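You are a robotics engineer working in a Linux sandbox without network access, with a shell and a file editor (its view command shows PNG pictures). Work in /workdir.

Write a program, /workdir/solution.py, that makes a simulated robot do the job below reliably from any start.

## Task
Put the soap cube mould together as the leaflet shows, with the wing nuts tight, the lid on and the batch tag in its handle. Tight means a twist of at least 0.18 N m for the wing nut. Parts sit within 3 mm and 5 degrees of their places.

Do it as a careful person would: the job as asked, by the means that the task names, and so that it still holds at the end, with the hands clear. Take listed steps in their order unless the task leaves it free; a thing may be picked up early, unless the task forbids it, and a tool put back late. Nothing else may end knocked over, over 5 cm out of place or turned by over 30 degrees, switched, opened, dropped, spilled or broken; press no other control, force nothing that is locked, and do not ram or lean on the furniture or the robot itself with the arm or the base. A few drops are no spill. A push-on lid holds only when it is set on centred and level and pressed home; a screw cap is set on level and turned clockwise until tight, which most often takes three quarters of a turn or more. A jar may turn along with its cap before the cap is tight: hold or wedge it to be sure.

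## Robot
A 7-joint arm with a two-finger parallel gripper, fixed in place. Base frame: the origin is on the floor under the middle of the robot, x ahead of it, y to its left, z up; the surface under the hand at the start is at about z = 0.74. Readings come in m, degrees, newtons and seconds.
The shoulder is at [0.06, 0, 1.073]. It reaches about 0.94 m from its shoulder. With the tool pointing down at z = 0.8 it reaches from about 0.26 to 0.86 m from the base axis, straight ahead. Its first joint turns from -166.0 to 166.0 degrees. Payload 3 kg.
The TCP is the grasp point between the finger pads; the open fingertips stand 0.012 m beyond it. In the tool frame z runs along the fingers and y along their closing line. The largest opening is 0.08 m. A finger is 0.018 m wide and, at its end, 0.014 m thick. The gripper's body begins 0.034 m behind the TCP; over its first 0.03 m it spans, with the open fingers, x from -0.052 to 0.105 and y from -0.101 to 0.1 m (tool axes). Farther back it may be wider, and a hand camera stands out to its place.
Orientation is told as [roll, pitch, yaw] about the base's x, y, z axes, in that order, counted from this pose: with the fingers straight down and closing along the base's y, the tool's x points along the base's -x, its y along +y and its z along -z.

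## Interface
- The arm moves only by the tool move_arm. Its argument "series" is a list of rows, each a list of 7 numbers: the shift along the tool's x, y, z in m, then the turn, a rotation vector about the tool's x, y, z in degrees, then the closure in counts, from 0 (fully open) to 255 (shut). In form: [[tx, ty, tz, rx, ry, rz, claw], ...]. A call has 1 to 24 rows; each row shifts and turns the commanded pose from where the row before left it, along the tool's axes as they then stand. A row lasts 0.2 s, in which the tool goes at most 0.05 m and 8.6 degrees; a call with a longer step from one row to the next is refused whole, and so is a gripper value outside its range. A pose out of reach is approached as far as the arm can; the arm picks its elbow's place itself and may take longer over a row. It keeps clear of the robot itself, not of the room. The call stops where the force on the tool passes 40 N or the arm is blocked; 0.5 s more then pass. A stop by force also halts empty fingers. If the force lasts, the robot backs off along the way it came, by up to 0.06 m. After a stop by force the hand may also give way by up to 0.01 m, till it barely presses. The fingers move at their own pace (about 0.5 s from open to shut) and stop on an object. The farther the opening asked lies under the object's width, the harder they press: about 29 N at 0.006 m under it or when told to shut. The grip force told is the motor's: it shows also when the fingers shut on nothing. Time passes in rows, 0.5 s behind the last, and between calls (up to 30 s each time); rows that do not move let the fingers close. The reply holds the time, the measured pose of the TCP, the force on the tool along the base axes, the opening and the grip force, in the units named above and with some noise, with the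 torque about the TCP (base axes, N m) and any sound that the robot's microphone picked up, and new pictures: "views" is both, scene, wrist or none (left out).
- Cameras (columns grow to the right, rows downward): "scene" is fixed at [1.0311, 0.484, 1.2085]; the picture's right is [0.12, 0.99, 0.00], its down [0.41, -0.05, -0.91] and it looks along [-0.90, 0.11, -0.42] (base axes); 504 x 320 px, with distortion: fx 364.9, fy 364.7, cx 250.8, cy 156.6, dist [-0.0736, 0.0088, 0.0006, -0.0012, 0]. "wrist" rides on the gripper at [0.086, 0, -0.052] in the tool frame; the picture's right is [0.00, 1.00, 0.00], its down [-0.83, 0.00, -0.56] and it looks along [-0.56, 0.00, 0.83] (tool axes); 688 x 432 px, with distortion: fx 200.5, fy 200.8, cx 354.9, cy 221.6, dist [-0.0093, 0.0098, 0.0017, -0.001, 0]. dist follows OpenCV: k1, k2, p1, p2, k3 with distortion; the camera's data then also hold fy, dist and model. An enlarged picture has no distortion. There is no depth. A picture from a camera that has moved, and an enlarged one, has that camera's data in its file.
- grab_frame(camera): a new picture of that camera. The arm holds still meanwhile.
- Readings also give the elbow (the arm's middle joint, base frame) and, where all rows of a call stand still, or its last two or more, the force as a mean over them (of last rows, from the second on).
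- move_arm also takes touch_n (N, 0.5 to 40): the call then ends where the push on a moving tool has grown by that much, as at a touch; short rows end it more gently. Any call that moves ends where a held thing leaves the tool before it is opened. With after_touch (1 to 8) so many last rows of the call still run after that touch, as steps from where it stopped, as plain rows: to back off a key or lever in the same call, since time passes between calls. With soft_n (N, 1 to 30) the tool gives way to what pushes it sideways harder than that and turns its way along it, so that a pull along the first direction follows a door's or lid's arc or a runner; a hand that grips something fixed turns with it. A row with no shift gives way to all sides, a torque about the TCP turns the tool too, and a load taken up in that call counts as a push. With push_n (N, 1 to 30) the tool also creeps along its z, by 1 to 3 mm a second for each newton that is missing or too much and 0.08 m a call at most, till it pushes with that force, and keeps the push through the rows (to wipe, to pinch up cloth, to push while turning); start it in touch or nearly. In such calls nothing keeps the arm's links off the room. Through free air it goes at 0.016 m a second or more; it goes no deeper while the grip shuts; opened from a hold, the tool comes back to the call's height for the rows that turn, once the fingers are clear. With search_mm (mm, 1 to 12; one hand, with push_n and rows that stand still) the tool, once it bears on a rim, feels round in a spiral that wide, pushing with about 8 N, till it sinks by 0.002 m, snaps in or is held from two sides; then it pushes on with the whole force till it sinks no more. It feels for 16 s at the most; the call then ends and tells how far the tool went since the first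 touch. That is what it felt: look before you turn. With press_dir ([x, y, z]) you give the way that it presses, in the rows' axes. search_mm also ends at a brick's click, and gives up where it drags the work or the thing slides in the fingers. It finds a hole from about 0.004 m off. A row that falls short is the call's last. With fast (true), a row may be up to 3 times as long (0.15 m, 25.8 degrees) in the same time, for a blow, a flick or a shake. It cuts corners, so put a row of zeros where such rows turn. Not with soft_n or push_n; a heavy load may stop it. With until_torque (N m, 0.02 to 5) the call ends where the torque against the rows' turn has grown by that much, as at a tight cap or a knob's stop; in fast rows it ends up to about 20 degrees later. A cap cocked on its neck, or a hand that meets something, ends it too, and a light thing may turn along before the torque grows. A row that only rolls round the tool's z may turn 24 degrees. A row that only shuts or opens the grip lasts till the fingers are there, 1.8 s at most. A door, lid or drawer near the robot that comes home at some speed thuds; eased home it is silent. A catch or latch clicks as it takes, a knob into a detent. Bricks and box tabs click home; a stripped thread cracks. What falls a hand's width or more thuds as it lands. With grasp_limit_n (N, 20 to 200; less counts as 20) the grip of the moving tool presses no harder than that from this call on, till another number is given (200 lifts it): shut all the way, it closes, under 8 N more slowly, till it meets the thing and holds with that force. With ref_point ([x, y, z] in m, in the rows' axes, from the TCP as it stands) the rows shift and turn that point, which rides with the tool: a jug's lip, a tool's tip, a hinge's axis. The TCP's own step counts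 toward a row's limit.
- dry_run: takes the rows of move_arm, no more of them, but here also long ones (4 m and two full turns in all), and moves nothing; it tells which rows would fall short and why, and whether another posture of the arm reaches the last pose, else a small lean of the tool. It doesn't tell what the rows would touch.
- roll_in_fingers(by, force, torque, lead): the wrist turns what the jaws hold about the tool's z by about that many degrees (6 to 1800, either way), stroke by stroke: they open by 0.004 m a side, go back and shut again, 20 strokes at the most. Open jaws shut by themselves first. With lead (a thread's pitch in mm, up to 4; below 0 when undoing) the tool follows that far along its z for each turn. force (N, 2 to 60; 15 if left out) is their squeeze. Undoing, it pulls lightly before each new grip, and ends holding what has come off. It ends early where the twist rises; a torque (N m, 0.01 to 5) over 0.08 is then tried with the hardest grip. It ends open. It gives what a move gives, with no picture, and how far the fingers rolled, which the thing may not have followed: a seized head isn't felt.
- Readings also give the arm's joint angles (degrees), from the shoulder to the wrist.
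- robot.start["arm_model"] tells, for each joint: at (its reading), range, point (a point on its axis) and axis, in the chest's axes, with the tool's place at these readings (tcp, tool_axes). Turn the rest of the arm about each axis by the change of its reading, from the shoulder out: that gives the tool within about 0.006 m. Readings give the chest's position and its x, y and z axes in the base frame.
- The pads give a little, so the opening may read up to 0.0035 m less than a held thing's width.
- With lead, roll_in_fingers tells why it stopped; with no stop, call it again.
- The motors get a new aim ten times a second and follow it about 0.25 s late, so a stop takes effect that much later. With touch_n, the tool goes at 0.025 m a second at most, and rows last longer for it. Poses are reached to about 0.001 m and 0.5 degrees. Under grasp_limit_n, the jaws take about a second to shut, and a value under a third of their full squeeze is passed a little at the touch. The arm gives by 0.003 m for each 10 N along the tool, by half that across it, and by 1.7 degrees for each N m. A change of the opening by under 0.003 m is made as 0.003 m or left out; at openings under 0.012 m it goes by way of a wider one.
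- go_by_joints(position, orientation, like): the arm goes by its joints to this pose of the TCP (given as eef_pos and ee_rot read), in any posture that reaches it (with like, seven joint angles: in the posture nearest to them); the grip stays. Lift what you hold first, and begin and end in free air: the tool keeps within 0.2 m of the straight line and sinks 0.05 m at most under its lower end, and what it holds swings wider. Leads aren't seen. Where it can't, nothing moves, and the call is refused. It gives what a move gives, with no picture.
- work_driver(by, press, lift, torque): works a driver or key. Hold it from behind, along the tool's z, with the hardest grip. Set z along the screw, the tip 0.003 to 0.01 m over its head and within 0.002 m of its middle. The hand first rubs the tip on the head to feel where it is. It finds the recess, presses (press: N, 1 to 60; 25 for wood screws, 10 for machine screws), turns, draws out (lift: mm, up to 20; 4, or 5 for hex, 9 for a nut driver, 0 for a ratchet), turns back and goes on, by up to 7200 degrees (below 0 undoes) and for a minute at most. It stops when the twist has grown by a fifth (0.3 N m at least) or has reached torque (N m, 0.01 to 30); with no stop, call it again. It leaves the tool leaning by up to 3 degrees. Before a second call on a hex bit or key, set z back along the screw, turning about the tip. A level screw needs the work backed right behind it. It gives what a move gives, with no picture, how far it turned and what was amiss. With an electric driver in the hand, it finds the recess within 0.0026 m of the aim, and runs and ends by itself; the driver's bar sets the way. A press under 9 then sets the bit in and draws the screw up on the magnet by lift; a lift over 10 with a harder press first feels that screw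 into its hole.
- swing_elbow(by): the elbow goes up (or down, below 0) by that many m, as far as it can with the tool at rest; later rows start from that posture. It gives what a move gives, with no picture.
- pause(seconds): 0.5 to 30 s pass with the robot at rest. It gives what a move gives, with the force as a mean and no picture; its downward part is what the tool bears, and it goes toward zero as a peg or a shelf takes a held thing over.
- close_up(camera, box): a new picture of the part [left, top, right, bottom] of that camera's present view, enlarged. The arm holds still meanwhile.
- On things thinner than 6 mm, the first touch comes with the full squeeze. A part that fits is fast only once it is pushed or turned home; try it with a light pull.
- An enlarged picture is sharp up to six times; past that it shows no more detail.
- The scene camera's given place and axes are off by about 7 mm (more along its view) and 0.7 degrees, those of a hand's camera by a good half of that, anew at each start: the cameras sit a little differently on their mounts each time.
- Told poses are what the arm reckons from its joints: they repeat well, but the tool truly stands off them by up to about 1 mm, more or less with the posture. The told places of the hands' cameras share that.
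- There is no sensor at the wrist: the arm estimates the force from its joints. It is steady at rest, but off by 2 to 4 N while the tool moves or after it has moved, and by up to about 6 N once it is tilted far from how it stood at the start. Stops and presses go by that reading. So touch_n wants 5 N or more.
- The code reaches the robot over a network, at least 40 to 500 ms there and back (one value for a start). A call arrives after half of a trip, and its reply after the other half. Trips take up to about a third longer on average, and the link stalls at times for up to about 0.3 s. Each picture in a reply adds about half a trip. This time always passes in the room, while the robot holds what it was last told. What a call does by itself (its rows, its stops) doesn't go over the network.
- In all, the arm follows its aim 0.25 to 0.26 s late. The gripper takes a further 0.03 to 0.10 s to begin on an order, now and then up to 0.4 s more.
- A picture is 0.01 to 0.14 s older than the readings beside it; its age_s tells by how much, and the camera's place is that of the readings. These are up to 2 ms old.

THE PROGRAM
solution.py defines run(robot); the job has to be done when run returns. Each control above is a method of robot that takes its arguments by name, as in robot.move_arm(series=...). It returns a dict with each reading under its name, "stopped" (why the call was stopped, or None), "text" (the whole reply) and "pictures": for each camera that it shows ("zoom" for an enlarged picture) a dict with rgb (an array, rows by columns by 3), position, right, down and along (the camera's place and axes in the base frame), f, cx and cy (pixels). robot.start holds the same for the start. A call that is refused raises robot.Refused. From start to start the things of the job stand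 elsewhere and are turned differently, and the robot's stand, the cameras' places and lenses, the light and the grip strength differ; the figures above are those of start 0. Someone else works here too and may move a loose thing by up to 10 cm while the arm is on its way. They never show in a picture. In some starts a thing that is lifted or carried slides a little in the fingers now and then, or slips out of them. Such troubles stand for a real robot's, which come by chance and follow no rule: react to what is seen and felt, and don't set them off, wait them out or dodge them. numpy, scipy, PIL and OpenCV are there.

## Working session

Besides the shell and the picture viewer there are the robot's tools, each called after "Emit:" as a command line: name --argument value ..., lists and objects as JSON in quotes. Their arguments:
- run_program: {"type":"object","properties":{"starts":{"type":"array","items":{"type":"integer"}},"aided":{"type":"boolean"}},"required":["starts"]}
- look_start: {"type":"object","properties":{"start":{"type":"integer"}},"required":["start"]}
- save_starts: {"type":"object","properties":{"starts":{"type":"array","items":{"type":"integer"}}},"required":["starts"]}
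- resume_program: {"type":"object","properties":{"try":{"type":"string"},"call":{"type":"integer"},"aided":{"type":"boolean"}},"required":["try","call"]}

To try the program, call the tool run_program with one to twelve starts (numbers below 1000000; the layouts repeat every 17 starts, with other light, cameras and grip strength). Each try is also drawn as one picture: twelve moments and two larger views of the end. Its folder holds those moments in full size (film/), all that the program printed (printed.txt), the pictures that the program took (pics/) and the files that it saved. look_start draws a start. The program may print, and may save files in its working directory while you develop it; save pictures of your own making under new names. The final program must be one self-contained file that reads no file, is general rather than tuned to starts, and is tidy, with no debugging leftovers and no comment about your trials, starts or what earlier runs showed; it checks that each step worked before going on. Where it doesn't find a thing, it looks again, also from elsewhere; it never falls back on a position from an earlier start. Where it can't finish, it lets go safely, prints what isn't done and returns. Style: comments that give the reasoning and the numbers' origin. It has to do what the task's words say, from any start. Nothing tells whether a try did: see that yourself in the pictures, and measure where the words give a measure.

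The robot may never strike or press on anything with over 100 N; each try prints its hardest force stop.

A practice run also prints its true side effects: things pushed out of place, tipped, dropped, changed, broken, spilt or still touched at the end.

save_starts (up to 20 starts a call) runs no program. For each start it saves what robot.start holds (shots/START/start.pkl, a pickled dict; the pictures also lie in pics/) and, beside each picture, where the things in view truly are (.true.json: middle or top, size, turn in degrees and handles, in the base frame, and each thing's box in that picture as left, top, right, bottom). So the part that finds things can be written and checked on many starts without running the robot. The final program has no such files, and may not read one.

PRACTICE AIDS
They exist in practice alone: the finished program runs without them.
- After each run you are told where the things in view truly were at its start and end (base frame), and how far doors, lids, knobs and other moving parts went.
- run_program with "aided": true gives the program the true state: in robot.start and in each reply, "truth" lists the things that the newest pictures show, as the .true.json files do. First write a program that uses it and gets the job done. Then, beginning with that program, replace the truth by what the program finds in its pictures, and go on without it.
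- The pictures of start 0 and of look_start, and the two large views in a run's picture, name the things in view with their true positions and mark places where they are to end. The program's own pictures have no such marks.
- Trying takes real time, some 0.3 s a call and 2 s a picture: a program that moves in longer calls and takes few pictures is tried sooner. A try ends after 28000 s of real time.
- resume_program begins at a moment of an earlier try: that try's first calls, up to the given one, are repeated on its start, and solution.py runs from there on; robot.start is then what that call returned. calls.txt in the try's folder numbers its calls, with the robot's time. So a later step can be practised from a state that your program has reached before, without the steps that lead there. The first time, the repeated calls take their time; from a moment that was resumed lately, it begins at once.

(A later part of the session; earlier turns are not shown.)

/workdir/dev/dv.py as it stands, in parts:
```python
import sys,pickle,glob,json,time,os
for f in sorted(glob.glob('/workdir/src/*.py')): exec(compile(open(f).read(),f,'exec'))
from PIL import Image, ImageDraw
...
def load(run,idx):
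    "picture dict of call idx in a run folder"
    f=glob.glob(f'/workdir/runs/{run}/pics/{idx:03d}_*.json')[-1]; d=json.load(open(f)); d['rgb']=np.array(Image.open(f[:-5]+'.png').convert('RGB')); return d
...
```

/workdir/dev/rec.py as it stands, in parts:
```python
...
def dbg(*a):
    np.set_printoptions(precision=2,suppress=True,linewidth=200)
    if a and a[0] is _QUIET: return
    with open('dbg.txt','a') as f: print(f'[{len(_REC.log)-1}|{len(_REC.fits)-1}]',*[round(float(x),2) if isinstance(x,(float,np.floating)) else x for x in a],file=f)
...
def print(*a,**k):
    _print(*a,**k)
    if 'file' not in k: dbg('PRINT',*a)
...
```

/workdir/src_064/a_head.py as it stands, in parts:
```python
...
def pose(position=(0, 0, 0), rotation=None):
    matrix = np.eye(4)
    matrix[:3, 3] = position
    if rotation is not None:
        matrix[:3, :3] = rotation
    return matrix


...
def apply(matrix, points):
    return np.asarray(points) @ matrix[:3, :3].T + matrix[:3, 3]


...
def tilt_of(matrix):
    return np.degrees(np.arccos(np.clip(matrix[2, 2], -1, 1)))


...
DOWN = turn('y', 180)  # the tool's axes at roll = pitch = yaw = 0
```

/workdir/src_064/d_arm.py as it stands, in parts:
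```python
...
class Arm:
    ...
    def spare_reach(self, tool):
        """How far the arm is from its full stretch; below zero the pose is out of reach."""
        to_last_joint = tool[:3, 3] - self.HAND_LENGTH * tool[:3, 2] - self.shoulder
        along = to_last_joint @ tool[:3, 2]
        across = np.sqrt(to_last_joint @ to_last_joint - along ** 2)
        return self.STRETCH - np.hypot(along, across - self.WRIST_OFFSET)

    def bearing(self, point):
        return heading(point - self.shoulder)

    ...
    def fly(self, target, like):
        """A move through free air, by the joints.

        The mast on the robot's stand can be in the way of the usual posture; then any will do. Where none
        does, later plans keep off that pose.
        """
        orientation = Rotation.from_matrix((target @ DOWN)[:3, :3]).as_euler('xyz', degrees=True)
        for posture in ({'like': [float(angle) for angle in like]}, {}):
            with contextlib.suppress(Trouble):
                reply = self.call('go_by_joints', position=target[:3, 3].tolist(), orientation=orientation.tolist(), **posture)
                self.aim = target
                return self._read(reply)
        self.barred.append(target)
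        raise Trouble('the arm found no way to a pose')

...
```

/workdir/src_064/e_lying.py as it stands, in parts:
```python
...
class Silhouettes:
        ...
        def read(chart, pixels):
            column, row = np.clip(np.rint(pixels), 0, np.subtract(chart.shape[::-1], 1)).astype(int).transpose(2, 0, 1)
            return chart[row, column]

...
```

```bash
cd /workdir && cat src/e_find.py src/e_lying.py
```

```text
# ------------------------------------------------------------------------------ finding the things

# The colours of faces that point up, against the white of the base's liner, as the logarithms of
# red / green, blue / green and green. Light and shade change the first two by about 0.04 only.
TONES = {BASE: (0.42, -0.29, -0.73), LONG_WALL: (0.1, -0.19, -0.06), SHORT_WALL: (0.1, -0.19, -0.06),
         LONG_DIVIDER: (0, 0, 0), SHORT_DIVIDER: (-0.36, 0.34, -0.5), BAR: (0.19, -0.08, -1.0),
         LID: (0.44, -0.27, -0.9), TAG: (0.1, -0.6, -0.04)}
# The height of each part's top face, and a line along it that has the part's colour: (half length, y), all in mm.
TOP_FACES = {BASE: (0, 100, 75), LONG_WALL: (50, 110, 0), SHORT_WALL: (50, 60, 0), LONG_DIVIDER: (44, 100, 0),
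             SHORT_DIVIDER: (44, 60, 0), BAR: (10, 55, 0), LID: (LID_HEIGHT, 42, 6), TAG: (50, 34, 0)}


def likeness(colours, tone, white, tolerance, shade=0.5):
    """How like a tone each colour is, 0 to 1."""
    red, green, blue = np.moveaxis(np.log((np.array(colours) + 2) / white), -1, 0)
    misfit = ((red - green - tone[0]) ** 2 + (blue - green - tone[1]) ** 2) / tolerance ** 2 + ((green - tone[2]) / shade) ** 2
    return np.exp(-0.5 * misfit)


class LevelMap:
    """Views laid onto one level plane. What lies in that plane falls on the same spot in all of them."""
    PITCH = 2 * MM

    def __init__(self, views, frame, half_size):
        if not views:
            raise Trouble('the arm got to no place to look from')
        self.corner = frame @ shift(*np.negative(half_size))
        x, y = np.meshgrid(*(np.arange(-half, half, self.PITCH) for half in half_size))
        self.points = apply(frame, np.stack([x, y, 0 * x], axis=-1))
        self.colours, weights, edges = [], [], []
        for view in views:
            pixels = view.project(self.points)
            colours = view.sample(pixels)
            # The sixth power leaves each spot to the two or three views that are nearest to it.
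            weights.append(view.shows(pixels) / np.sum((self.points - view.eye) ** 2, axis=-1) ** 3)
            # An edge is kept as its doubled direction, which is the same for dark to light and light to dark.
            down, across = np.gradient(colours, axis=(0, 1))
            doubled = np.sum((across + 1j * down) ** 2, axis=-1) / (np.linalg.norm(colours, axis=-1) + 40) ** 2
            edges.append(doubled / (np.abs(doubled) + 0.04 ** 2))
            self.colours.append(colours)
        self.weights = np.array(weights) / (np.sum(weights, axis=0) + 1e-9)
        self.edges = np.sum(self.weights * edges, axis=0)

    def likeness(self, tone, white, tolerance=0.1):
        return np.sum(self.weights * likeness(self.colours, tone, white, tolerance), axis=0).astype(np.float32)

    def largest_patch(self, chart):
        patches, _ = ndimage.label(ndimage.uniform_filter(chart, 5) > 0.4)
        if not patches.any():
            raise Trouble('the table was not seen')
        return self.points[patches == 1 + np.argmax(np.bincount(patches.ravel())[1:])]

    def outside(self, chart):
        """How far each spot lies outside the outline of the largest patch of a colour."""
        outline = ConvexHull(self.largest_patch(chart)[:, :2]).equations
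        return np.max(self.points[..., :2] @ outline[:, :2].T + outline[:, 2], axis=-1)

    def mean_over(self, chart, points, values):
        """For each spot: the mean of the chart at these points around it, each times its value."""
        cells = np.rint(points[:, 1::-1] / self.PITCH).astype(int)
        half = np.abs(cells).max(axis=0)
        kernel = np.zeros(2 * half + 1, np.float32)
        np.add.at(kernel, tuple((cells + half).T), values / len(cells))
        return cv2.filter2D(chart, -1, kernel, borderType=cv2.BORDER_CONSTANT)

    def guesses(self, shape, white, tolerance=0.1):
        """Places for a part whose top face lies in this plane, the likeliest first."""
        level, half_length, y = np.array(TOP_FACES[shape]) * MM
        on_top = (np.abs(shape.points[:, 2] - level) < MM) & (shape.reaches[:, 2] == 0)
        outline, along = shape.points[on_top], shape.reaches[on_top]
        # An edge's colour step lies across it, hence the minus.
        facing = -np.cos(2 * np.arctan2(along[:, 1], along[:, 0]))
        inside = np.array(list(itertools.product(np.linspace(-half_length, half_length, 15), (-y, y), [0])))
        alike = self.likeness(TONES[shape], white, tolerance)
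        # The ends of the face move by 3 mm from one yaw to the next.
        yaws = np.linspace(0, 180, 2 * int(np.pi / 2 * np.abs(outline[:, 0]).max() / (3 * MM)), endpoint=False)
        best, best_yaw = np.zeros(alike.shape), np.zeros(alike.shape)
        for yaw in yaws:
            edges = np.real(self.edges * np.exp(-2j * np.radians(yaw))).astype(np.float32)
            score = (self.mean_over(edges, apply(turn('z', yaw), outline), facing)
                     * self.mean_over(alike, apply(turn('z', yaw), inside), 1.0))
            best_yaw[score > best] = yaw
            best = np.maximum(best, score)
        while best.max() > 0.04:
            spot = np.unravel_index(np.argmax(best), best.shape)
            place = standing(self.points[spot] - (0, 0, level), yaw_of(self.corner) + best_yaw[spot])
            yield place
            best[np.all(np.abs(apply(inv(place), self.points)[..., :2]) < (half_length / 2, 0.012), axis=-1)] = 0


def nearest_views(views, place, count):
    showing = [view for view in views if view.inside(view.project(place[:3, 3]))]
    return sorted(showing, key=lambda view: np.linalg.norm(view.eye - place[:3, 3]))[:count]


def fit_standing(part, views, others):
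    """Fits a part that stands on the table. A wall's grooves tell which way round it is; a plate leans in its rack."""
    spread = (0.005, 0.005, 0.7 * MM, 3 if part.shape in RACKS else 0.2, 0.3, 1.5)
    ways = BOTH_WAYS if part.shape in (LONG_WALL, SHORT_WALL) else BOTH_WAYS[:1]
    others = [*others, Part(RACK_SCREEN, part.place)] if part.shape in RACKS else others
    fits = (fit_part(Part(part.shape, part.place @ way), views, spread, (0.009, 0.009, 0, 0, 0, 2), others) for way in ways)
    return max(fits, key=lambda fit: fit.support)


def find_parts(shape, views, floor, half_size, white, known):
    """The parts of a shape that stand on this floor (a pose) and in no known part, the clearest first."""
    chart, known = LevelMap(views, raised(floor, TOP_FACES[shape][0] * MM), half_size), list(known)
    for place in itertools.islice(chart.guesses(shape, white), 10):
        guess = Part(shape, place)
        if guess.gap_to(known) > -MM and not guess.is_among(known):
            fit = fit_standing(guess, nearest_views(views, place, 2), known)
            if fit.support > 0.6 and not Part(shape, fit.place).is_among(known):
                known.append(Part(shape, upright(fit.place)))
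                yield known[-1]


MAT_THICKNESS, REST_HEIGHT, RACK_HEIGHT = 9 * MM, 8 * MM, 12 * MM
STEEL, MAT, TABLE_TOP = (0, 0, -0.5), (-0.24, -0.04, -0.8), (0.18, -0.28, -0.4)
NUT_MIDDLE = shift(z=9 * MM)
NUT_HULL = NUT.points[ConvexHull(NUT.points).vertices]


def find_mat_and_table(views, floor, half_size, white):
    """The mat, which lies in this floor (a pose), and the table, from its front edge at the mat's right-hand end."""
    chart = LevelMap(views, floor, half_size)
    patch = apply(inv(floor), chart.largest_patch(chart.likeness(MAT, white, 0.07)))
    yaw = min(np.arange(-15, 15, 0.2), key=lambda yaw: np.prod(np.ptp(apply(turn('z', -yaw), patch)[:, :2], axis=0)))
    frame, patch = floor @ standing((0, 0, -MAT_THICKNESS), yaw), apply(turn('z', -yaw), patch)
    low, high = patch.min(axis=0), patch.max(axis=0)
    mat = Part(draw_plain('mat', np.r_[(high - low)[:2], MAT_THICKNESS] / MM, 25), frame @ shift(*(low + high)[:2] / 2))
    # The mat lies about 40 mm from the edge.
    table = Part(TABLE_SLAB, frame @ shift(high[0], low[1] - 0.04))
    edge = Freedom([table], (0, 0.03, 0, 0, 0, 2), (0, 0.035, 0, 0, 0, 3), table.place @ shift(0.1))
    fit = Fit(nearest_views(views, edge.pivot, 1), [edge])
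    dbg('  mat', low[:2] * 1e3, high[:2] * 1e3, yaw, 'table edge', mmdeg(edge.step)[[1, 5]], fit.support)
    return mat, Part(TABLE_SLAB, fit.place)


class Ground:
    """What a round of views shows of the table: its heights, the bare spots of the mat, and where nuts may be."""

    def __init__(self, views, floor, half_size, white, known):
        chart = LevelMap(views, floor, half_size)
        mat, table = (chart.likeness(tone, white, 0.07) for tone in (MAT, TABLE_TOP))
        ground = np.maximum(mat, table)
        # What isn't the colour of the ground there is taken for a rack, except along the blurred rims.
        off_table, off_mat = chart.outside(ground), chart.outside(mat)
        covered = (ndimage.median_filter(np.where(off_mat < -0.008, mat, ground), 5) < 0.3) & (off_table < -0.008)
        heights = np.select([off_table > 0.003, covered, off_mat > 0.003], [-1, RACK_HEIGHT, -MAT_THICKNESS])
        self.chart, self.heights = chart, ndimage.maximum_filter(heights, 7)
        # A bare spot has 20 mm of mat all round; its room is how far the nearest higher thing is.
        bare, room = (ndimage.distance_transform_edt(level)[::8, ::8] * chart.PITCH for level in (self.heights == 0, self.heights <= 0))
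        self.bare, self.room = chart.points[::8, ::8][bare > 0.02], room[bare > 0.02]
        # A nut is a small grey patch with mat or table all round it, rather than part of a large thing.
        ring = np.array([turn('z', angle)[:3, 0] * 0.026 for angle in range(0, 360, 10)])
        score = ndimage.gaussian_filter(chart.likeness(STEEL, white, 0.07), 5 * MM / chart.PITCH)
        score *= chart.mean_over(ground, ring, 1.0) ** 2 * np.where(ndimage.grey_opening(heights, 30) > 0, 0.3, 1)
        self.spots = []
        while score.max() > 0.06:
            spot = chart.points[np.unravel_index(np.argmax(score), score.shape)]
            hidden = any(view.hidden(spot[None], np.concatenate([view.hand, *map(Part.solids, known)]))
                         for view in nearest_views(views, pose(spot), 1))
            if not hidden and not any(part.stands_over(spot, 0.004) for part in known):
                self.spots.append(spot)
            score[np.linalg.norm(chart.points - spot, axis=-1) < 0.018] = 0

    def headroom(self, points):
        """How far the points stay over the ground, at the least."""
        cells = np.rint(apply(inv(self.chart.corner), points)[:, 1::-1] / self.chart.PITCH).astype(int)
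        return np.min(points[:, 2] - self.chart.corner[2, 3] - self.heights[tuple(np.clip(cells, 0, np.subtract(self.heights.shape, 1)).T)])


def nut_turns(pitch):
    """All the ways that a nut may lie, about `pitch` degrees apart."""
    for tilt in np.linspace(0, 180, round(180 / pitch) + 1):
        for side in np.linspace(0, 360, max(1, round(360 / pitch * np.sin(np.radians(tilt)))), endpoint=False):
            for spin in np.arange(0, 180, pitch):
                yield turn('z', side) @ turn('y', tilt) @ turn('z', spin)


def fit_nut(views, spot, levels, others):
    """A nut near this spot, however it lies, with its lowest point at one of these levels.

    Every way of lying gets votes from the edges in the views; the best few are then fitted.
    """
    slides = np.array(list(itertools.product(*[np.linspace(-0.012, 0.012, 15)] * 2, np.array(levels) - levels[0])))
    charts = [(view, view.edge_chart(view.per_mm(spot), 0.5), np.rint(view.project(spot + slides) - view.project(spot)).astype(int))
              for view in views]
    ranked = []
    for way in nut_turns(13):
        place = shift(*(spot - apply(way, NUT_MIDDLE[:3, 3]))) @ way
        place = raised(place, levels[0] - apply(place, NUT_HULL)[:, 2].min())
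        votes = np.zeros(len(slides))
        for view, edges, offsets in charts:
            middles, halves = NUT.edges(apply(inv(place), view.eye))
            pixels = view.project(apply(place, middles))
            along = (view.project(apply(place, middles + halves)) - pixels) @ (1, 1j)
            seen = ~view.hidden(apply(place, middles), Part(NUT, place).solids())
            column, row = np.clip(np.rint(pixels[seen]).astype(int) + offsets[:, None], 0, view.extent - 1).T
            # A piece that finds no edge counts against the way, or the one with the most pieces would win.
            votes += np.real(-np.conj(along[seen] ** 2) / np.abs(along[seen] ** 2 + 1e-9) @ edges[row, column]) - 0.2 * seen.sum()
        ranked.append((votes.max(), shift(*slides[np.argmax(votes)]) @ place))
    ranked.sort(key=lambda entry: -entry[0])
    fits = [refit_nut(place, views, others) for _, place in ranked[:12]]
    return max(fits, key=lambda fit: fit.merit_of(fit.parts))


def refit_nut(place, views, others):
    for _ in range(2):
        fit = Fit(views, [Freedom([Part(NUT, place)], (0.002, 0.002, 0.002, 8, 8, 8), pivot=place @ NUT_MIDDLE)], others)
        place = fit.place
    return fit


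# ------------------------------------------------------------------------- parts that have fallen

# The base's two colours. The tag's face is a deeper yellow than its top edge.
BOARD, LINING = draw_plain('board', (290, 180, 16.5)), draw_plain('liner', (200, 120, LINER))
FACE_TONES = {**TONES, TAG: (0.13, -0.87, -0.04), BOARD: TONES[BASE], LINING: (0, 0, 0), NUT: STEEL}
HANDLE_MIDDLE, HANDLE_SIZE = np.array([(0, 0, 5), (92, 19, 26)]) * MM  # from the lid's middle


class Silhouettes:
    """Scores the ways that a part may lie, by how much of its colour it covers and by the edges on its outline.

    The part is taken for a plain box. Of the lid only the handle has a colour.
    """

    def __init__(self, shape, views, white, known):
        self.shape = shape
        centre, size = (HANDLE_MIDDLE, HANDLE_SIZE) if shape is LID else (0, shape.size)
        points, normals = [], []  # patches of the box's faces; a normal's length is its patch's area
        for axis, side in itertools.product(range(3), (-1, 1)):
            counts = np.where(np.arange(3) == axis, 1, np.minimum(np.ceil(size / 0.012), 8))
            grid = np.array(list(itertools.product(*((np.arange(count) + 0.5) / count - 0.5 for count in counts))))
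            grid[:, axis] = side / 2
            points.append(centre + grid * size)
            normals.append(np.tile(np.eye(3)[axis] * side * np.prod(size) / size[axis] / len(grid), (len(grid), 1)))
        drawing, every = (shape, 3) if shape is LID else (draw_plain('box', size / MM, 25), 1)
        self.points, self.normals, self.outline, self.reaches = (np.float32(each) for each in (
            np.concatenate(points), np.concatenate(normals), apply(inv(shape.middle), drawing.points)[::every], drawing.reaches[::every]))
        self.charts = [self._charts(view, white, known) for view in views]

    def _charts(self, view, white, known):
        """What each pixel gives for being covered, and for lying on the outline."""
        per_mm = view.per_mm(view.ground(view.extent / 2, TABLE + 0.03))
        tone = np.subtract(FACE_TONES[self.shape], (0, 0, 0.3))  # most faces get less light than the top
        alike = np.minimum(2 * likeness(cv2.GaussianBlur(view.rgb, None, 0.7), tone, white, 0.09, 0.6), 1).astype(np.float32)
        # The colour says little where a known part has it too, or in a patch that is wider than any part.
        explained = np.zeros_like(alike)
        base = next(part for part in known if part.shape is BASE)
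        for part in [Part(BOARD, raised(base.place, -BOARD.size[2])), Part(LINING, base.place), *known]:
            pixels = view.project(part.corners())
            if part is not base and np.abs(pixels).max() < 5 * view.extent[0]:
                same = np.linalg.norm(np.subtract(FACE_TONES[part.shape], tone)[:2]) < 0.1
                cv2.fillConvexPoly(explained, cv2.convexHull(np.rint(pixels).astype(np.int32)), int(same))
        explained = np.maximum(ndimage.maximum_filter(explained, int(4 * per_mm) + 1),
                               ndimage.grey_opening(ndimage.median_filter(alike, 3), int(65 * per_mm)))
        shows = view.shows(np.stack(np.meshgrid(*map(np.arange, view.extent)), axis=-1))
        cover = (alike * (1 - 0.85 * explained) - 0.5 * (1 - alike)) * shows
        return view, cv2.GaussianBlur(cover, None, 2.5 * per_mm) * shows, view.edge_chart(per_mm, 1.5) * shows

    def scores(self, middles, rotations):
        """In square metres of well coloured face; an edge is worth a strip of 6 mm."""
        rotations, middles = np.float32(rotations.as_matrix()).transpose(0, 2, 1), np.float32(middles[:, None])
        points, outline, total = self.points @ rotations + middles, self.outline @ rotations + middles, 0

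        def read(chart, pixels):
            column, row = np.clip(np.rint(pixels), 0, np.subtract(chart.shape[::-1], 1)).astype(int).transpose(2, 0, 1)
            return chart[row, column]

        for view, cover, edges in self.charts:
            areas = np.maximum(np.sum(self.normals @ rotations * unit(view.eye - middles), axis=-1), 0)
            pixels = view.project(outline)
            along = (view.project(outline + self.reaches @ rotations) - pixels) @ (1, 1j)
            agreement = np.real(-np.conj(along ** 2) / np.abs(along ** 2 + 1e-9) * read(edges, pixels))
            total += np.sum(read(cover, view.project(points)) * areas, axis=1) + 0.04 * agreement @ np.linalg.norm(self.reaches, axis=1)
        # Its lowest point lies between the table and the top of the mould.
        lowest = outline[..., 2].min(axis=1)
        return total / len(self.charts) - 0.1 * np.abs(lowest - np.clip(lowest, TABLE, TABLE + 0.085))

    def places(self):
        """Places that differ by 8 mm or more, the best first.

        6000 are strewn over the coloured pixels. The better ones then try random steps, which shrink from 12 mm to 1 mm.
        """
        random, middles = np.random.default_rng(0), []
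        for view, cover, _ in self.charts:
            weights = np.maximum(cover.ravel().astype(float) - 0.1, 1e-9)
            rows, columns = np.unravel_index(random.choice(cover.size, 6000 // len(self.charts), p=weights / weights.sum()), cover.shape)
            middles.extend(view.ground(np.c_[columns, rows], TABLE + random.uniform(0.005, 0.11, len(rows))))
        middles, count = np.array(middles), len(middles)
        rolls = random.normal(0, 15, count) if self.shape is LID else random.uniform(0, 180, count)
        rotations = Rotation.from_euler('ZYX', np.c_[random.uniform(0, 180, count), random.normal(0, 20, count), rolls], degrees=True)
        scores = self.scores(middles, rotations)
        for generation, reach in enumerate(np.geomspace(0.012, 0.001, 40)):
            count = max(40, int(300 * 0.85 ** generation))
            tries = 1200 // count
            parents = np.repeat(np.argsort(-scores)[:count], tries)
            steps = random.normal(0, reach, (len(parents), 6)) * (random.random((len(parents), 6)) < 0.5)
            steps[::tries] = 0
            middles = middles[parents] + rotations[parents].apply(steps[:, :3] * (1.5, 1, 1))
            rotations = rotations[parents] * Rotation.from_rotvec(steps[:, 3:] / self.shape.radii)
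            scores = self.scores(middles, rotations)
            fittest = scores.reshape(count, tries).argmax(axis=1) + np.arange(count) * tries
            middles, rotations, scores = middles[fittest], rotations[fittest], scores[fittest]
        found = []
        for index in np.argsort(-scores):
            place = pose(middles[index], rotations[index].as_matrix()) @ inv(self.shape.middle)
            corners = apply(place, self.shape.corners())
            if all(np.linalg.norm(corners[:, None] - other, axis=2).min(axis=1).max() > 0.008 for other in found):
                found.append(corners)
                yield place


def ink_on(tag, views, white):
    """How much print shows where a tag at this place has its first line; its foot is blank."""
    line, ink = apply(tag, np.array([[(x, 0, z) for x in range(-32, 33)] for z in range(34, 48)]) * MM), 0
    for view in views:
        colours = view.sample(view.project(line))
        paper = ndimage.grey_closing(colours, (7, 7, 1))
        ink += np.sum(likeness(paper, FACE_TONES[TAG], white, 0.2, 1.0) * (1 - colours[..., 1] / (paper[..., 1] + 1)))
    return ink


def flips_of(shape, place, views, white):
    """The ways round that a part may have within one box. Grooves and slots tell them apart in a fit; the bar is
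    alike on both sides."""
    flips = [place @ shape.middle @ flip @ inv(shape.middle) for flip in (np.eye(4), *(turn(axis, 180) for axis in 'zxy'))]
    if shape is TAG:
        return [max(flips, key=lambda flip: ink_on(flip, views, white))]
    return [max(flips, key=lambda flip: flip[2, 2])] if shape in (BAR, LID) else flips


def fit_fallen(shape, boxes, views, white, known):
    """The best fit of a part that lies any way round in one of these boxes."""
    spread, fits = np.r_[np.full(3, 0.004), np.degrees(0.004 / shape.radii)], []
    for box in boxes:
        for place in flips_of(shape, box, views, white):
            for search in ((0.008, 0.003, 0.003, 0, 0, 0), None, None):
                fit = Fit(views, [Freedom([Part(shape, place)], spread, search, place @ shape.middle)], known)
                place = fit.place
            fits.append(fit)
    return max(fits, key=lambda fit: fit.merit_of(fit.parts))
```

```bash
cd /workdir && cat dev/rep.py && cat dev/rec.py && grep -n "near the robot\|fell short" runs/064_start124/dbg.txt runs/064_start141/dbg.txt 2>/dev/null | head -20; ls runs | tail -14
```

```text
"rep.py RUNPREFIX: short report on each try of a batch"
import sys,glob,re
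for d in sorted(glob.glob(f'/workdir/runs/{sys.argv[1]}*'),key=lambda d:int(d.split('start')[-1])):
    T=open(d+'/dbg.txt').read().split('\n'); s=int(d.split('start')[-1]); steps=[]
    for l in T:
        if '=====' in l: steps.append([''.join(w[0] for w in l.split('=====')[1].split('grasp')[0].split('[')[0].split()),0])
        elif '  down ' in l: steps[-1][1]+=1
    print(s,f'L{s%17}',' '.join(f'{a}{b or ""}' for a,b in steps))
    for l in T:
        if 'PRINT' in l or 'Error' in l or ('stopped:' in l and not re.search('changed by as much|torque grew',l)): print('    ',l[:150])

# ---- development recorder (not part of the final program)
import pickle as _pk, traceback as _tb, time as _tm
class Recorder:
    def __init__(s,robot):
        s.r=robot; s.Refused=robot.Refused; s.start=robot.start; s.log=[('start',{},s._strip(robot.start))]; s.n=0; s.fits=[]
    def _strip(s,rep):
        d=dict(rep); d['pictures']={k:{a:b for a,b in p.items() if a!='rgb'} for k,p in rep.get('pictures',{}).items()}; return d
    def __getattr__(s,name):
        def f(**k):
            try: rep=getattr(s.r,name)(**k)
            except s.r.Refused as e:
                s.log.append((name,k,{'refused':str(e)})); raise
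            for p in rep.get('pictures',{}).values(): p['ordinal']=s.n; s.n+=1
            s.log.append((name,k,s._strip(rep))); return rep
        return f
    def save(s): _pk.dump(s.log,open('rec.pkl','wb')); _pk.dump(s.fits,open('fits.pkl','wb'))
_REC=None
def dbg(*a):
    np.set_printoptions(precision=2,suppress=True,linewidth=200)
    if a and a[0] is _QUIET: return
    with open('dbg.txt','a') as f: print(f'[{len(_REC.log)-1}|{len(_REC.fits)-1}]',*[round(float(x),2) if isinstance(x,(float,np.floating)) else x for x in a],file=f)
_print=print
def print(*a,**k):
    _print(*a,**k)
    if 'file' not in k: dbg('PRINT',*a)
def mmdeg(step): return np.array(step)*[1e3,1e3,1e3,1,1,1]
_vi=View.__init__
def _v(self,picture,camera,tool=None,opening=0.): _vi(self,picture,camera,tool,opening); self.ordinal=picture.get('ordinal'); self._o=opening; self._t=tool
View.__init__=_v
_fi=Fit.__init__
def _f(self,views,freedoms,others=()):
    _fi(self,views,freedoms,others)
    nm=lambda L:[(t.shape.name,t.place.copy()) for t in L]
    _REC.fits.append(dict(parts=nm(self.parts),views=[(v.ordinal,v.camera.copy(),v._t,v._o) for v in views],others=nm(others),support=self.support,call=len(_REC.log)-1,
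        freedoms=[([self.parts.index(p) for p in f.parts],f.spread,f.search,f.pivot,None if f.view is None else views.index(f.view),f.step) for f in freedoms]))
Fit.__init__=_f
_inner=run
def run(robot):
    global _REC
    _REC=Recorder(robot); t0=_tm.time()
    try: _inner(_REC)
    except Exception: print(_tb.format_exc()[-700:])
    finally: _REC.save(); print('real s',round(_tm.time()-t0),'cpu',round(_tm.process_time()))
def save_state(arm,bench,todo):
    _STATES[len(_REC.log)-1]=_pk.dumps(dict(mount=arm.mount,room=arm.room_camera,base=bench.base,white=bench.white,built=[(p.shape.name,p.place,p.seat) for p in bench.built],loose=[(p.shape.name,p.place) for p in bench.loose],fallen=[p.fallen for p in bench.loose],fixtures=[(p.shape.name,p.shape.size,p.place) for p in bench.fixtures],left=len(todo),claw=arm.claw))
    _pk.dump(_STATES,open('states.pkl','wb')); return _QUIET
_STATES={}; _QUIET=object()
runs/064_start141/dbg.txt:263:[790|593]    stopped: a row fell short [ 1.  -0.7  1.6] [0.09 0.09 0.13] 30.7
runs/064_start141/dbg.txt:264:[790|593] PRINT the arm was stopped on its way: a row fell short; looking again
runs/064_start141/dbg.txt:278:[843|652]    stopped: a row fell short [ 0.9 -2.2  2.4] [0.01 0.08 0.  ] 30.7
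runs/064_start141/dbg.txt:279:[843|652] PRINT the arm was stopped on its way: a row fell short; looking again
runs/064_start141/dbg.txt:290:[895|711]    stopped: stopped in row 2: the arm was blocked (arm near the robot's body); the [ 1.8 -2.8  3.6] [0.04 0.2  0.04] 40.5
runs/064_start141/dbg.txt:293:[897|711]    stopped: a row fell short [ 2.5 -2.6  3.1] [0.06 0.39 0.11] 40.5
063_start131
063_start132
064_start128
064_start131
064_start133
064_start134
064_start135
064_start136
064_start137
064_start138
064_start139
064_start140
064_start141
064_start142
```

```bash
cd /workdir && sed -n 245,320p runs/064_start141/dbg.txt | cut -c1-190
```

```text
[743|543]   free [ 0.26 -0.12 -0.09] 151.5
[744|543]    stopped: stopped in row 11: the torque grew by the amount asked; the commanded  [-0.1 -1.6  0.2] [ 0.11  0.06 -0.04] 21.8
[744|543]   tight True stroke 10 lean 0 [ 0.11  0.06 -0.04] [-0.1 -1.6  0.2] 138.2 21.8
[752|567]   nut [ 16.27 687.85 829.92] tilt 0.3 xtilt -0.23 yaw -6.21 low 829.88 0.88
[752|567] ===== nut [ 0.12 -0.07] pitch 0.0 yaws 329.31 65.31 t 1442.8
[752|567]   right nut 32.99 tilt -123.28 leans 0 -30 swing 0 [ -1.68 423.32 749.3 ]
[756|568]   over nut [ 0.02 -0.07  0.   -0.    0.    0.28] 0.91
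[760|568]    stopped: stopped in row 6: the force on the tool changed by as much as was aske [ 0.3 -1.8  1.4] [0.21 0.16 0.  ] 41.8
[760|568]   at nut [ 0.46  0.25 -0.18  0.1   0.1   0.24] [ 0.3 -1.8  1.4]
[762|568]   lifted 31.5 [-0.3 -0.8  0.3]
[767|568]    stopped: stopped in row 6: the force on the tool changed by as much as was aske [-1.3 -1.3 -0.3] [ 0.19 -0.1   0.01] 31.5
[767|568]   set down [-0.16 -0.16 -0.2   0.07 -0.2   0.05] [-1.3 -1.3 -0.3]
[777|592]   nut [ -4.42 437.51 758.07] tilt 95.49 xtilt 17.54 yaw -0.57 low 749.69 0.84
[777|592]   right nut 31.63 tilt 95.49 leans 25 50 swing 60 [-33.34 406.66 749.3 ]
[783|593]   over nut [ 0.19 -1.51 -0.    0.    0.   -0.1 ] 0.86
[787|593]    stopped: stopped in row 6: the force on the tool changed by as much as was aske [ 1.8 -2.1  3.5] [0.11 0.26 0.06] 40.5
[787|593]   at nut [ 0.43  0.13  0.86  0.07 -0.   -0.06] [ 1.8 -2.1  3.5]
[789|593]   lifted 30.7 [ 1.  -1.5  1.7]
[790|593]    stopped: a row fell short [ 1.  -0.7  1.6] [0.09 0.09 0.13] 30.7
[790|593] PRINT the arm was stopped on its way: a row fell short; looking again
[796|593]    stopped: stopped in row 8: the force on the tool changed by as much as was aske [ 1.8 -2.6  2.6] [0.21 0.21 0.06] 30.7
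[802|600]   mould again [ 0.38 -0.83  0.84 -0.02 -0.02 -0.11] [np.float64(0.88), np.float64(0.88), np.float64(0.31), np.float64(0.88), np.float64(0.23), np.float64(0.53), np.float64(0.3)]
[808|624]   nut [272.61 542.46 859.12] tilt 118.94 xtilt 58.87 yaw -154.9 low 837.4 0.44
[823|625]   mat [ 0.03  0.02  0.    0.    0.   -0.06]
[823|627] spots [-148. -191.] [-166. -191.] [165. 116.] [-163.  121.]
[830|651]   nut [ -4.44 437.56 758.35] tilt 95.6 xtilt 17.73 yaw -1.12 low 749.95 0.83
[830|651] survey 5 views, missing []
[830|651] ===== nut [ 0.12 -0.07] pitch 0.0 yaws 329.25 65.25 t 1617.7
[830|651]   right nut 31.61 tilt 95.61 leans 25 50 swing 60 [-82.62 470.32 749.3 ]
[836|652]   over nut [ 0.31 -1.72 -0.    0.   -0.   -0.37] 0.86
[840|652]    stopped: stopped in row 6: the force on the tool changed by as much as was aske [ 1.5 -3.1  3.5] [ 0.16  0.18 -0.04] 40.5
[840|652]   at nut [ 0.62  0.3   1.17  0.06  0.1  -0.08] [ 1.5 -3.1  3.5]
[842|652]   lifted 30.7 [ 1.4 -2.7  2.6]
[843|652]    stopped: a row fell short [ 0.9 -2.2  2.4] [0.01 0.08 0.  ] 30.7
[843|652] PRINT the arm was stopped on its way: a row fell short; looking again
[849|652]    stopped: stopped in row 7: the force on the tool changed by as much as was aske [ 1.9 -1.8  3.5] [0.07 0.28 0.12] 30.7
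[855|659]   mould again [-0.43  0.04  0.65 -0.04  0.02  0.01] [np.float64(0.88), np.float64(0.88), np.float64(0.31), np.float64(0.88), np.float64(0.23), np.float64(0.54), np.float64(0.33)]
[861|683]   nut [272.17 543.22 857.33] tilt 125.44 xtilt 53.12 yaw -159.41 low 834.78 0.38
[879|684]   mat [0.03 0.1  0.   0.   0.   0.02]
[879|686] spots [-148. -189.] [-166. -191.]
[886|710]   nut [ -4.33 437.79 758.21] tilt 95.92 xtilt 19.24 yaw -1.67 low 749.75 0.81
[886|710] survey 6 views, missing []
[886|710] ===== nut [ 0.12 -0.07] pitch 0.0 yaws 329.29 65.29 t 1739.5
[886|710]   right nut 31.44 tilt 95.92 leans 25 50 swing 120 [-210.89  483.63  749.3 ]
[892|711]   over nut [-0.07 -1.97 -0.    0.    0.   -1.32] 0.84
[895|711]    stopped: stopped in row 2: the arm was blocked (arm near the robot's body); the [ 1.8 -2.8  3.6] [0.04 0.2  0.04] 40.5
[895|711]   at nut [-10.06  -0.32 -23.08  -0.11   0.1    0.19] [ 1.8 -2.8  3.6]
[895|711] PRINT the fingers met something beside a wing nut; looking again
[897|711]    stopped: a row fell short [ 2.5 -2.6  3.1] [0.06 0.39 0.11] 40.5
[901|718]   mould again [ 0.22  0.1   0.89  0.    0.03 -0.01] [np.float64(0.88), np.float64(0.88), np.float64(0.31), np.float64(0.88), np.float64(0.22), np.float64(0.52), np.float64(0.29)]
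[907|742]   nut [272.1  542.   858.62] tilt 127.33 xtilt 51.47 yaw -163.89 low 835.83 0.38
[922|743]   mat [-0.11 -0.24  0.    0.    0.   -0.01]
[922|745] spots [-146. -191.] [-164. -191.] [165. 115.] [-163.  121.]
[929|769]   nut [ -4.42 437.64 758.56] tilt 95.88 xtilt 19.0 yaw -1.91 low 750.13 0.81
[929|769] survey 5 views, missing []
[929|769] ===== nut [ 0.12 -0.07] pitch 0.0 yaws 329.28 65.28 t 1833.3
[929|769]   shift nut 29.82 tilt -96.65 leans 0 then 50 swing -90 [-162.99  484.53  749.3 ]
[934|770]   over nut [ 0.19  0.37 -0.    0.    0.    0.35] 0.76
[938|770]   at nut [ 0.13 -0.03  0.91  0.   -0.    0.04] [ 1.1 -0.7  2.3]
[940|770]   lifted 9.9 [ 1.  -1.7  0.9]
[945|770]    stopped: stopped in row 3: the force on the tool changed by as much as was aske [ 1.1 -2.9 -0.3] [0.35 0.35 0.03] 9.9
[945|770]   set down [-0.36  0.28 -2.52 -0.1   0.   -0.31] [ 1.1 -2.9 -0.3]
[955|794]   nut [-152.69  495.1   758.19] tilt 96.37 xtilt 17.82 yaw -116.2 low 749.67 0.77
[955|794]   right nut 31.61 tilt 96.37 leans 40 35 swing -30 [334.5  414.42 749.3 ]
[961|795]   over nut [-0.35 -0.27  0.    0.    0.    0.05] 0.76
[965|795]   at nut [-0.09  0.1   0.53 -0.1  -0.    0.12] [-0.2 -3.6  4.4]
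[967|795]   lifted 30.7 [-0.3 -2.2 -0.5]
[972|795]    stopped: stopped in row 6: the force on the tool changed by as much as was aske [ 0.4 -2.1  4.7] [ 0.04 -0.07 -0.14] 13.9
[972|795]   set down [ 0.23 -0.36 -0.   -0.2   0.1   0.  ] [ 0.4 -2.1  4.7]
[982|819]   nut [337.57 410.94 749.76] tilt 0.19 xtilt -0.15 yaw 141.12 low 749.73 0.86
[987|820]   over nut [ 0.11  0.13  0.   -0.    0.   -0.19] 0.85
[991|820]   at nut [ 0.27 -0.25 -0.04  0.    0.1  -0.27] [ 0.9 -1.3  0.7]
[993|820]   lifted 31.7 [ 1.  -2.6  0.5]
[1000|821]   mould [-0.31  0.12  0.59  0.05 -0.05  0.04] 0.9 | part [ 0.58  0.02 -0.39  0.17 -0.02  0.08] 0.89 86
[1000|822]   mould [-0.3   0.13  0.6   0.04 -0.06  0.05] 0.9 | part [ 0.66  0.02 -0.48  0.08  0.22  0.1 ] 0.88 85
[1000|822]   in hand [-0.02  0.57  0.39 -0.02  0.17 -0.08]
```

```bash
cd /workdir && python3 - <<'E'
import pickle,numpy as np
np.set_printoptions(precision=3,suppress=True,linewidth=200)
L=pickle.load(open('runs/064_start141/rec.pkl','rb'))
for i in list(range(783,794))+list(range(890,899)):
    n,k,r=L[i]
    print(i,n,{a:(len(b) if a=='series' else np.round(b,3)) for a,b in k.items()}, np.array(r.get('eef_pos',0)),r.get('ee_rot'),r.get('joint angles'),r.get('stopped'), r.get('refused'))
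print(L[790][2]['text'][:900]); print(L[790][1])
print(L[895][2]['text'][:600])
print(L[0][2]['arm_model']['range'])
E
```

```text
Traceback (most recent call last):
  File "<stdin>", line 6, in <module>
numpy._core._exceptions._UFuncNoLoopError: ufunc 'multiply' did not contain a loop with signature matching types (dtype('<U5'), dtype('float64')) -> None
```

```bash
cd /workdir && python3 - <<'E'
import pickle,numpy as np
np.set_printoptions(precision=3,suppress=True,linewidth=200)
L=pickle.load(open('runs/064_start141/rec.pkl','rb'))
for i in list(range(779,794))+list(range(887,899)):
    n,k,r=L[i]
    print(i,n,len(k.get('series',[])), np.array(r.get('eef_pos',0)),r.get('ee_rot'),r.get('joint angles'),r.get('elbow'), r.get('refused'))
print(L[790][2]['text'][:700]); print(np.array(L[790][1]['series']))
print(L[895][2]['text'][:400])
print(L[0][2]['arm_model']['range'])
print(L[0][2]['chest position'])
E
```

```text
779 go_by_joints 0 0 None None None it found no way there; nothing moved
780 go_by_joints 0 [-0.003  0.425  0.95 ] [0.0, -25.2, 89.1] [70.0, -15.3, 35.6, 164.2, 21.0, 4.3, -3.3] [0.0091, -0.0012, 1.3959] None
781 move_arm 6 [-0.005  0.425  0.815] [0.0, -25.0, 89.4] [-44.8, -22.0, 142.0, 160.5, -19.5, -24.3, 32.5] [-0.0309, 0.1621, 1.3418] None
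782 move_arm 1 [-0.004  0.425  0.815] [0.0, -25.0, 89.4] [-44.8, -21.9, 142.0, 160.5, -19.5, -24.3, 32.4] [-0.0309, 0.1621, 1.3418] None
783 close_up 0 0 None None None None
784 move_arm 1 [-0.004  0.425  0.815] [-0.1, -25.0, 89.4] [-44.8, -21.9, 142.0, 160.5, -19.5, -24.3, 32.4] [-0.0309, 0.1621, 1.3418] None
785 move_arm 1 [-0.004  0.423  0.789] [-0.1, -25.0, 89.3] [-53.2, -26.4, 152.4, 159.4, -11.9, -28.2, 26.7] [-0.033, 0.1879, 1.3229] None
786 move_arm 5 [-0.004  0.423  0.77 ] [-0.1, -25.0, 89.4] [-59.1, -30.1, 159.4, 157.9, -6.9, -30.9, 22.4] [-0.0311, 0.208, 1.3078] None
787 move_arm 6 [-0.004  0.423  0.764] [-0.1, -25.0, 89.4] [-59.2, -31.5, 159.6, 157.4, -7.0, -31.8, 22.9] [-0.0341, 0.213, 1.302] None
788 move_arm 1 [-0.004  0.423  0.764] [-0.1, -25.0, 89.4] [-59.2, -31.5, 159.6, 157.4, -7.0, -31.8, 22.9] [-0.0341, 0.213, 1.302] None
789 move_arm 4 [-0.004  0.423  0.789] [-0.1, -25.0, 89.4] [-53.9, -26.3, 153.2, 159.4, -11.2, -28.2, 25.9] [-0.0308, 0.1889, 1.324] None
790 move_arm 6 [-0.003  0.423  0.942] [0.0, -25.1, 89.3] [54.6, -16.5, 56.1, 162.0, 46.2, 5.6, -22.2] [-0.0222, 0.003, 1.389] None
791 move_arm 1 [-0.004  0.424  0.95 ] [0.0, -25.1, 89.4] [58.3, -17.7, 51.4, 162.4, 41.7, 6.9, -18.6] [-0.02, -0.006, 1.3898] None
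792 go_by_joints 0 0 None None None it found no way there; nothing moved
793 go_by_joints 0 [-0.004  0.423  0.95 ] [0.0, -25.1, 89.4] [70.1, -15.6, 35.7, 164.4, 22.1, 4.5, -4.3] [0.0079, -0.003, 1.395] None
887 move_arm 1 [0.033 0.405 0.951] [0.0, 0.0, 143.2] [93.4, -13.2, 0.4, 153.3, 0.2, 39.9, -49.6] [0.0589, 0.0081, 1.3989] None
888 go_by_joints 0 0 None None None it found no way there; nothing moved
889 go_by_joints 0 [-0.004  0.425  0.95 ] [0.3, -25.0, 88.0] [69.2, -15.4, 36.3, 164.1, 20.1, 4.7, -1.4] [0.0072, -0.001, 1.3949] None
890 move_arm 6 [-0.004  0.425  0.815] [0.0, -24.9, 88.3] [-42.2, -22.6, 139.0, 160.3, -22.0, -24.1, 36.2] [-0.0361, 0.1601, 1.3411] None
891 move_arm 1 [-0.004  0.425  0.815] [0.0, -24.9, 88.3] [-42.2, -22.6, 139.0, 160.3, -22.0, -24.1, 36.2] [-0.0361, 0.1601, 1.3411] None
892 close_up 0 0 None None None None
893 move_arm 1 [-0.004  0.425  0.815] [0.0, -24.9, 88.3] [-42.2, -22.6, 139.0, 160.3, -22.0, -24.1, 36.2] [-0.0361, 0.1601, 1.3411] None
894 move_arm 1 [-0.004  0.422  0.79 ] [0.2, -24.9, 86.8] [-53.7, -25.8, 154.2, 159.6, -7.7, -27.4, 25.8] [-0.0322, 0.1859, 1.325] None
895 move_arm 4 [-0.004  0.422  0.79 ] [0.2, -24.9, 86.8] [-53.7, -25.8, 154.2, 159.7, -7.8, -27.4, 25.9] [-0.0322, 0.1859, 1.325] None
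896 move_arm 3 [-0.005  0.412  0.812] [0.2, -24.9, 86.8] [-46.1, -20.7, 146.5, 163.0, -9.8, -25.0, 27.4] [-0.0288, 0.1579, 1.344] None
897 move_arm 5 [-0.004  0.412  0.907] [0.5, -24.8, 86.8] [32.4, -13.0, 83.4, 159.5, 70.2, 0.8, -38.8] [-0.0362, 0.0361, 1.383] None
898 move_arm 2 [-0.005  0.412  0.951] [0.4, -24.8, 86.8] [64.9, -19.1, 44.5, 164.9, 34.4, 6.9, -9.7] [-0.0131, -0.0191, 1.391] None
t: 1531.0
eef_pos: [-0.0034, 0.4231, 0.9417]
ee_rot: [0.0, -25.1, 89.3]
wrist_force: [1.0, -0.7, 1.6]
wrist_torque: [0.09, 0.09, 0.13]
gripper_width: 0.0307
gripper_force: 32.0
joint angles: [54.6, -16.5, 56.1, 162.0, 46.2, 5.6, -22.2]
elbow: [-0.0222, 0.003, 1.389]
out of reach, approached as far as the arm can: row 6 (row 6: the arm would meet the robot's body; short by 0.009 m and 0.0 degrees)
joints allow a turn about the tool's z of: [0.0, -260.0]
chest position: [-0.0, 0.0002, 1.0729]
chest axes: [[1.0, 0.0, 0.0], [0.0, 1.0, 0.0], [0.0, 0.0, 1.0]]
[[ -0.011  -0.     -0.024   0.      0.      0.    255.   ]
 [ -0.011  -0.     -0.024   0.      0.      0.    255.   ]
 [ -0.011  -0.     -0.024   0.      0.      0.    255.   ]
 [ -0.011  -0.     -0.024   0.      0.      0.    255.   ]
 [ -0.011  -0.     -0.024   0.      0.      0.    255.   ]
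 [ -0.011  -0.     -0.024   0.      0.      0.    255.   ]]
t: 1767.0
eef_pos: [-0.0041, 0.4224, 0.79]
ee_rot: [0.2, -24.9, 86.8]
wrist_force: [1.8, -2.8, 3.6]
wrist_torque: [0.04, 0.2, 0.04]
gripper_width: 0.0405
gripper_force: 0.0
joint angles: [-53.7, -25.8, 154.2, 159.7, -7.8, -27.4, 25.9]
elbow: [-0.0322, 0.1859, 1.325]
joints allow a turn about the tool's z of: [100.0, 0.0]
chest position: [-0.0, 0.0001, 1.0729]
chest axes: [[1.0, 0.0, 0.0], [0.0, 1.
[[-164.0, 164.0], [-99.0, 99.0], [-164.0, 164.0], [6.0, 174.0], [-164.0, 164.0], [-33.0, 179.0], [-209.0, 119.0]]
[-0.0, 0.0002, 1.0729]
```

```bash
cd /workdir && cat > dev/t77.py <<'E'
import pickle,glob,numpy as np,sys
exec(''.join(open(f).read() for f in sorted(glob.glob('/workdir/src/*.py'))).replace('dbg(','(lambda *a:0)('))
np.set_printoptions(precision=3,suppress=True,linewidth=200)
rows=[]
for d in sorted(glob.glob('/workdir/runs/05[6-9]*')+glob.glob('/workdir/runs/06*')):
    try: L=pickle.load(open(d+'/rec.pkl','rb'))
    except Exception: continue
    st=L[0][2]
    if 'arm_model' not in st: continue
    chest=pose(st['chest position'],np.array(st['chest axes']).T); sh=apply(chest,np.array(st['arm_model']['point'][0]))
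    class A(Arm):
        def __init__(s): s.shoulder=sh
    a=A()
    for i,(n,k,r) in enumerate(L):
        if n=='go_by_joints' and 'like' in k:
            T=pose(k['position'],Rotation.from_euler('xyz',k['orientation'],degrees=True).as_matrix())@DOWN
            ok='refused' not in r
            j=r.get('joint angles') or (L[i+1][2].get('joint angles') if i+1<len(L) else None)
            rows.append((a.spare_reach(T),tilt_of(T@DOWN),ok,j,d[-12:],i,a.bearing(T[:3,3])))
rows.sort(key=lambda r:-r[0])
print(len(rows))
for lo,hi in ((0.46,1),(0.45,0.46),(0.44,0.45),(0.43,0.44),(0.42,0.43),(0.41,0.42),(0.40,0.41),(0.38,0.4),(0.35,0.38),(0,0.35)):
    s=[r for r in rows if lo<=r[0]<hi]
    print(lo,hi,len(s),'refused',sum(not r[2] for r in s),'odd',sum(r[3] is not None and abs(r[3][2])>15 for r in s))
for r in rows[:25]: print(round(r[0],3),round(r[1]),r[2],r[3],r[4],r[5],round(r[6]))
E
python3 dev/t77.py
```

```text
7369
0.46 1 0 refused 0 odd 0
0.45 0.46 8 refused 5 odd 8
0.44 0.45 0 refused 0 odd 0
0.43 0.44 2 refused 0 odd 0
0.42 0.43 0 refused 0 odd 0
0.41 0.42 7 refused 1 odd 6
0.4 0.41 11 refused 0 odd 7
0.38 0.4 36 refused 2 odd 6
0.35 0.38 121 refused 3 odd 14
0 0.35 7184 refused 56 odd 410
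0.46 25 True [53.9, -19.7, 54.9, 162.3, 48.0, 8.6, -23.0] 063_start124 786 96
0.458 25 True [56.1, -18.3, 51.9, 162.3, 44.8, 7.9, -22.2] 063_start124 825 97
0.458 25 True [56.7, -17.9, 51.3, 162.4, 45.1, 7.1, -22.3] 063_start124 774 96
0.456 25 False [70.1, -15.6, 35.7, 164.4, 22.1, 4.5, -4.3] 064_start141 792 99
0.456 25 False [69.0, -15.8, 36.9, 164.4, 20.9, 4.7, -2.3] 064_start141 845 99
0.455 25 False [70.0, -15.3, 35.6, 164.2, 21.0, 4.3, -3.3] 064_start141 779 99
0.454 25 False [69.4, -15.3, 36.2, 164.2, 20.7, 4.3, -2.6] 064_start141 832 99
0.454 25 False [69.2, -15.4, 36.3, 164.1, 20.1, 4.7, -1.4] 064_start141 888 99
0.436 89 True [-13.5, -8.6, -1.9, 154.2, 115.0, 72.9, -59.8] s/059_start9 952 3
0.436 89 True [-12.9, -8.6, -2.6, 154.1, 114.5, 72.8, -59.5] s/060_start9 340 3
0.416 90 True [-9.7, -5.4, -7.1, 150.6, 113.6, 73.6, -58.9] s/060_start9 163 2
0.414 0 False [79.5, -19.2, 25.2, 157.2, 12.4, 41.0, 40.3] 057_start120 713 103
0.413 0 True [37.7, -24.2, 47.7, 156.2, 26.3, 43.9, -68.6] 064_start131 775 83
0.412 0 True [45.3, -24.4, 48.9, 156.0, 26.9, 43.8, 29.6] 064_start131 771 91
0.411 0 True [107.3, -24.9, -50.4, 155.9, -27.6, 44.0, -30.2] s/059_start4 721 60
0.411 0 True [41.4, -19.3, 31.3, 156.7, 15.4, 40.8, 39.5] s/059_start4 718 71
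0.41 0 True [107.3, -24.1, -49.5, 155.6, -26.6, 43.9, -30.4] 064_start140 391 61
0.408 0 True [41.0, -18.6, 31.4, 156.1, 14.5, 41.0, 39.5] 064_start140 387 71
0.407 0 True [40.3, -18.5, 30.9, 156.1, 14.4, 40.8, 38.7] 063_start123 436 69
0.407 25 True [107.5, -5.7, -22.3, 154.9, -27.4, 6.3, 28.1] 064_start135 870 90
0.405 0 True [90.5, -16.0, 3.0, 155.9, 1.2, 40.1, -51.4] 057_start120 717 93
0.404 25 True [92.7, -6.1, -34.5, 155.7, -4.7, 4.7, -182.7] s/056_start0 143 60
0.404 25 True [92.9, -6.0, -34.9, 155.7, -5.0, 4.5, -182.8] s/056_start0 155 60
0.404 25 True [18.7, -6.3, 43.7, 154.8, 23.2, 5.3, -17.1] s/056_start5 350 58
0.402 0 True [58.7, -15.3, 1.8, 155.7, 0.8, 39.5, -50.4] 063_start123 440 60
```

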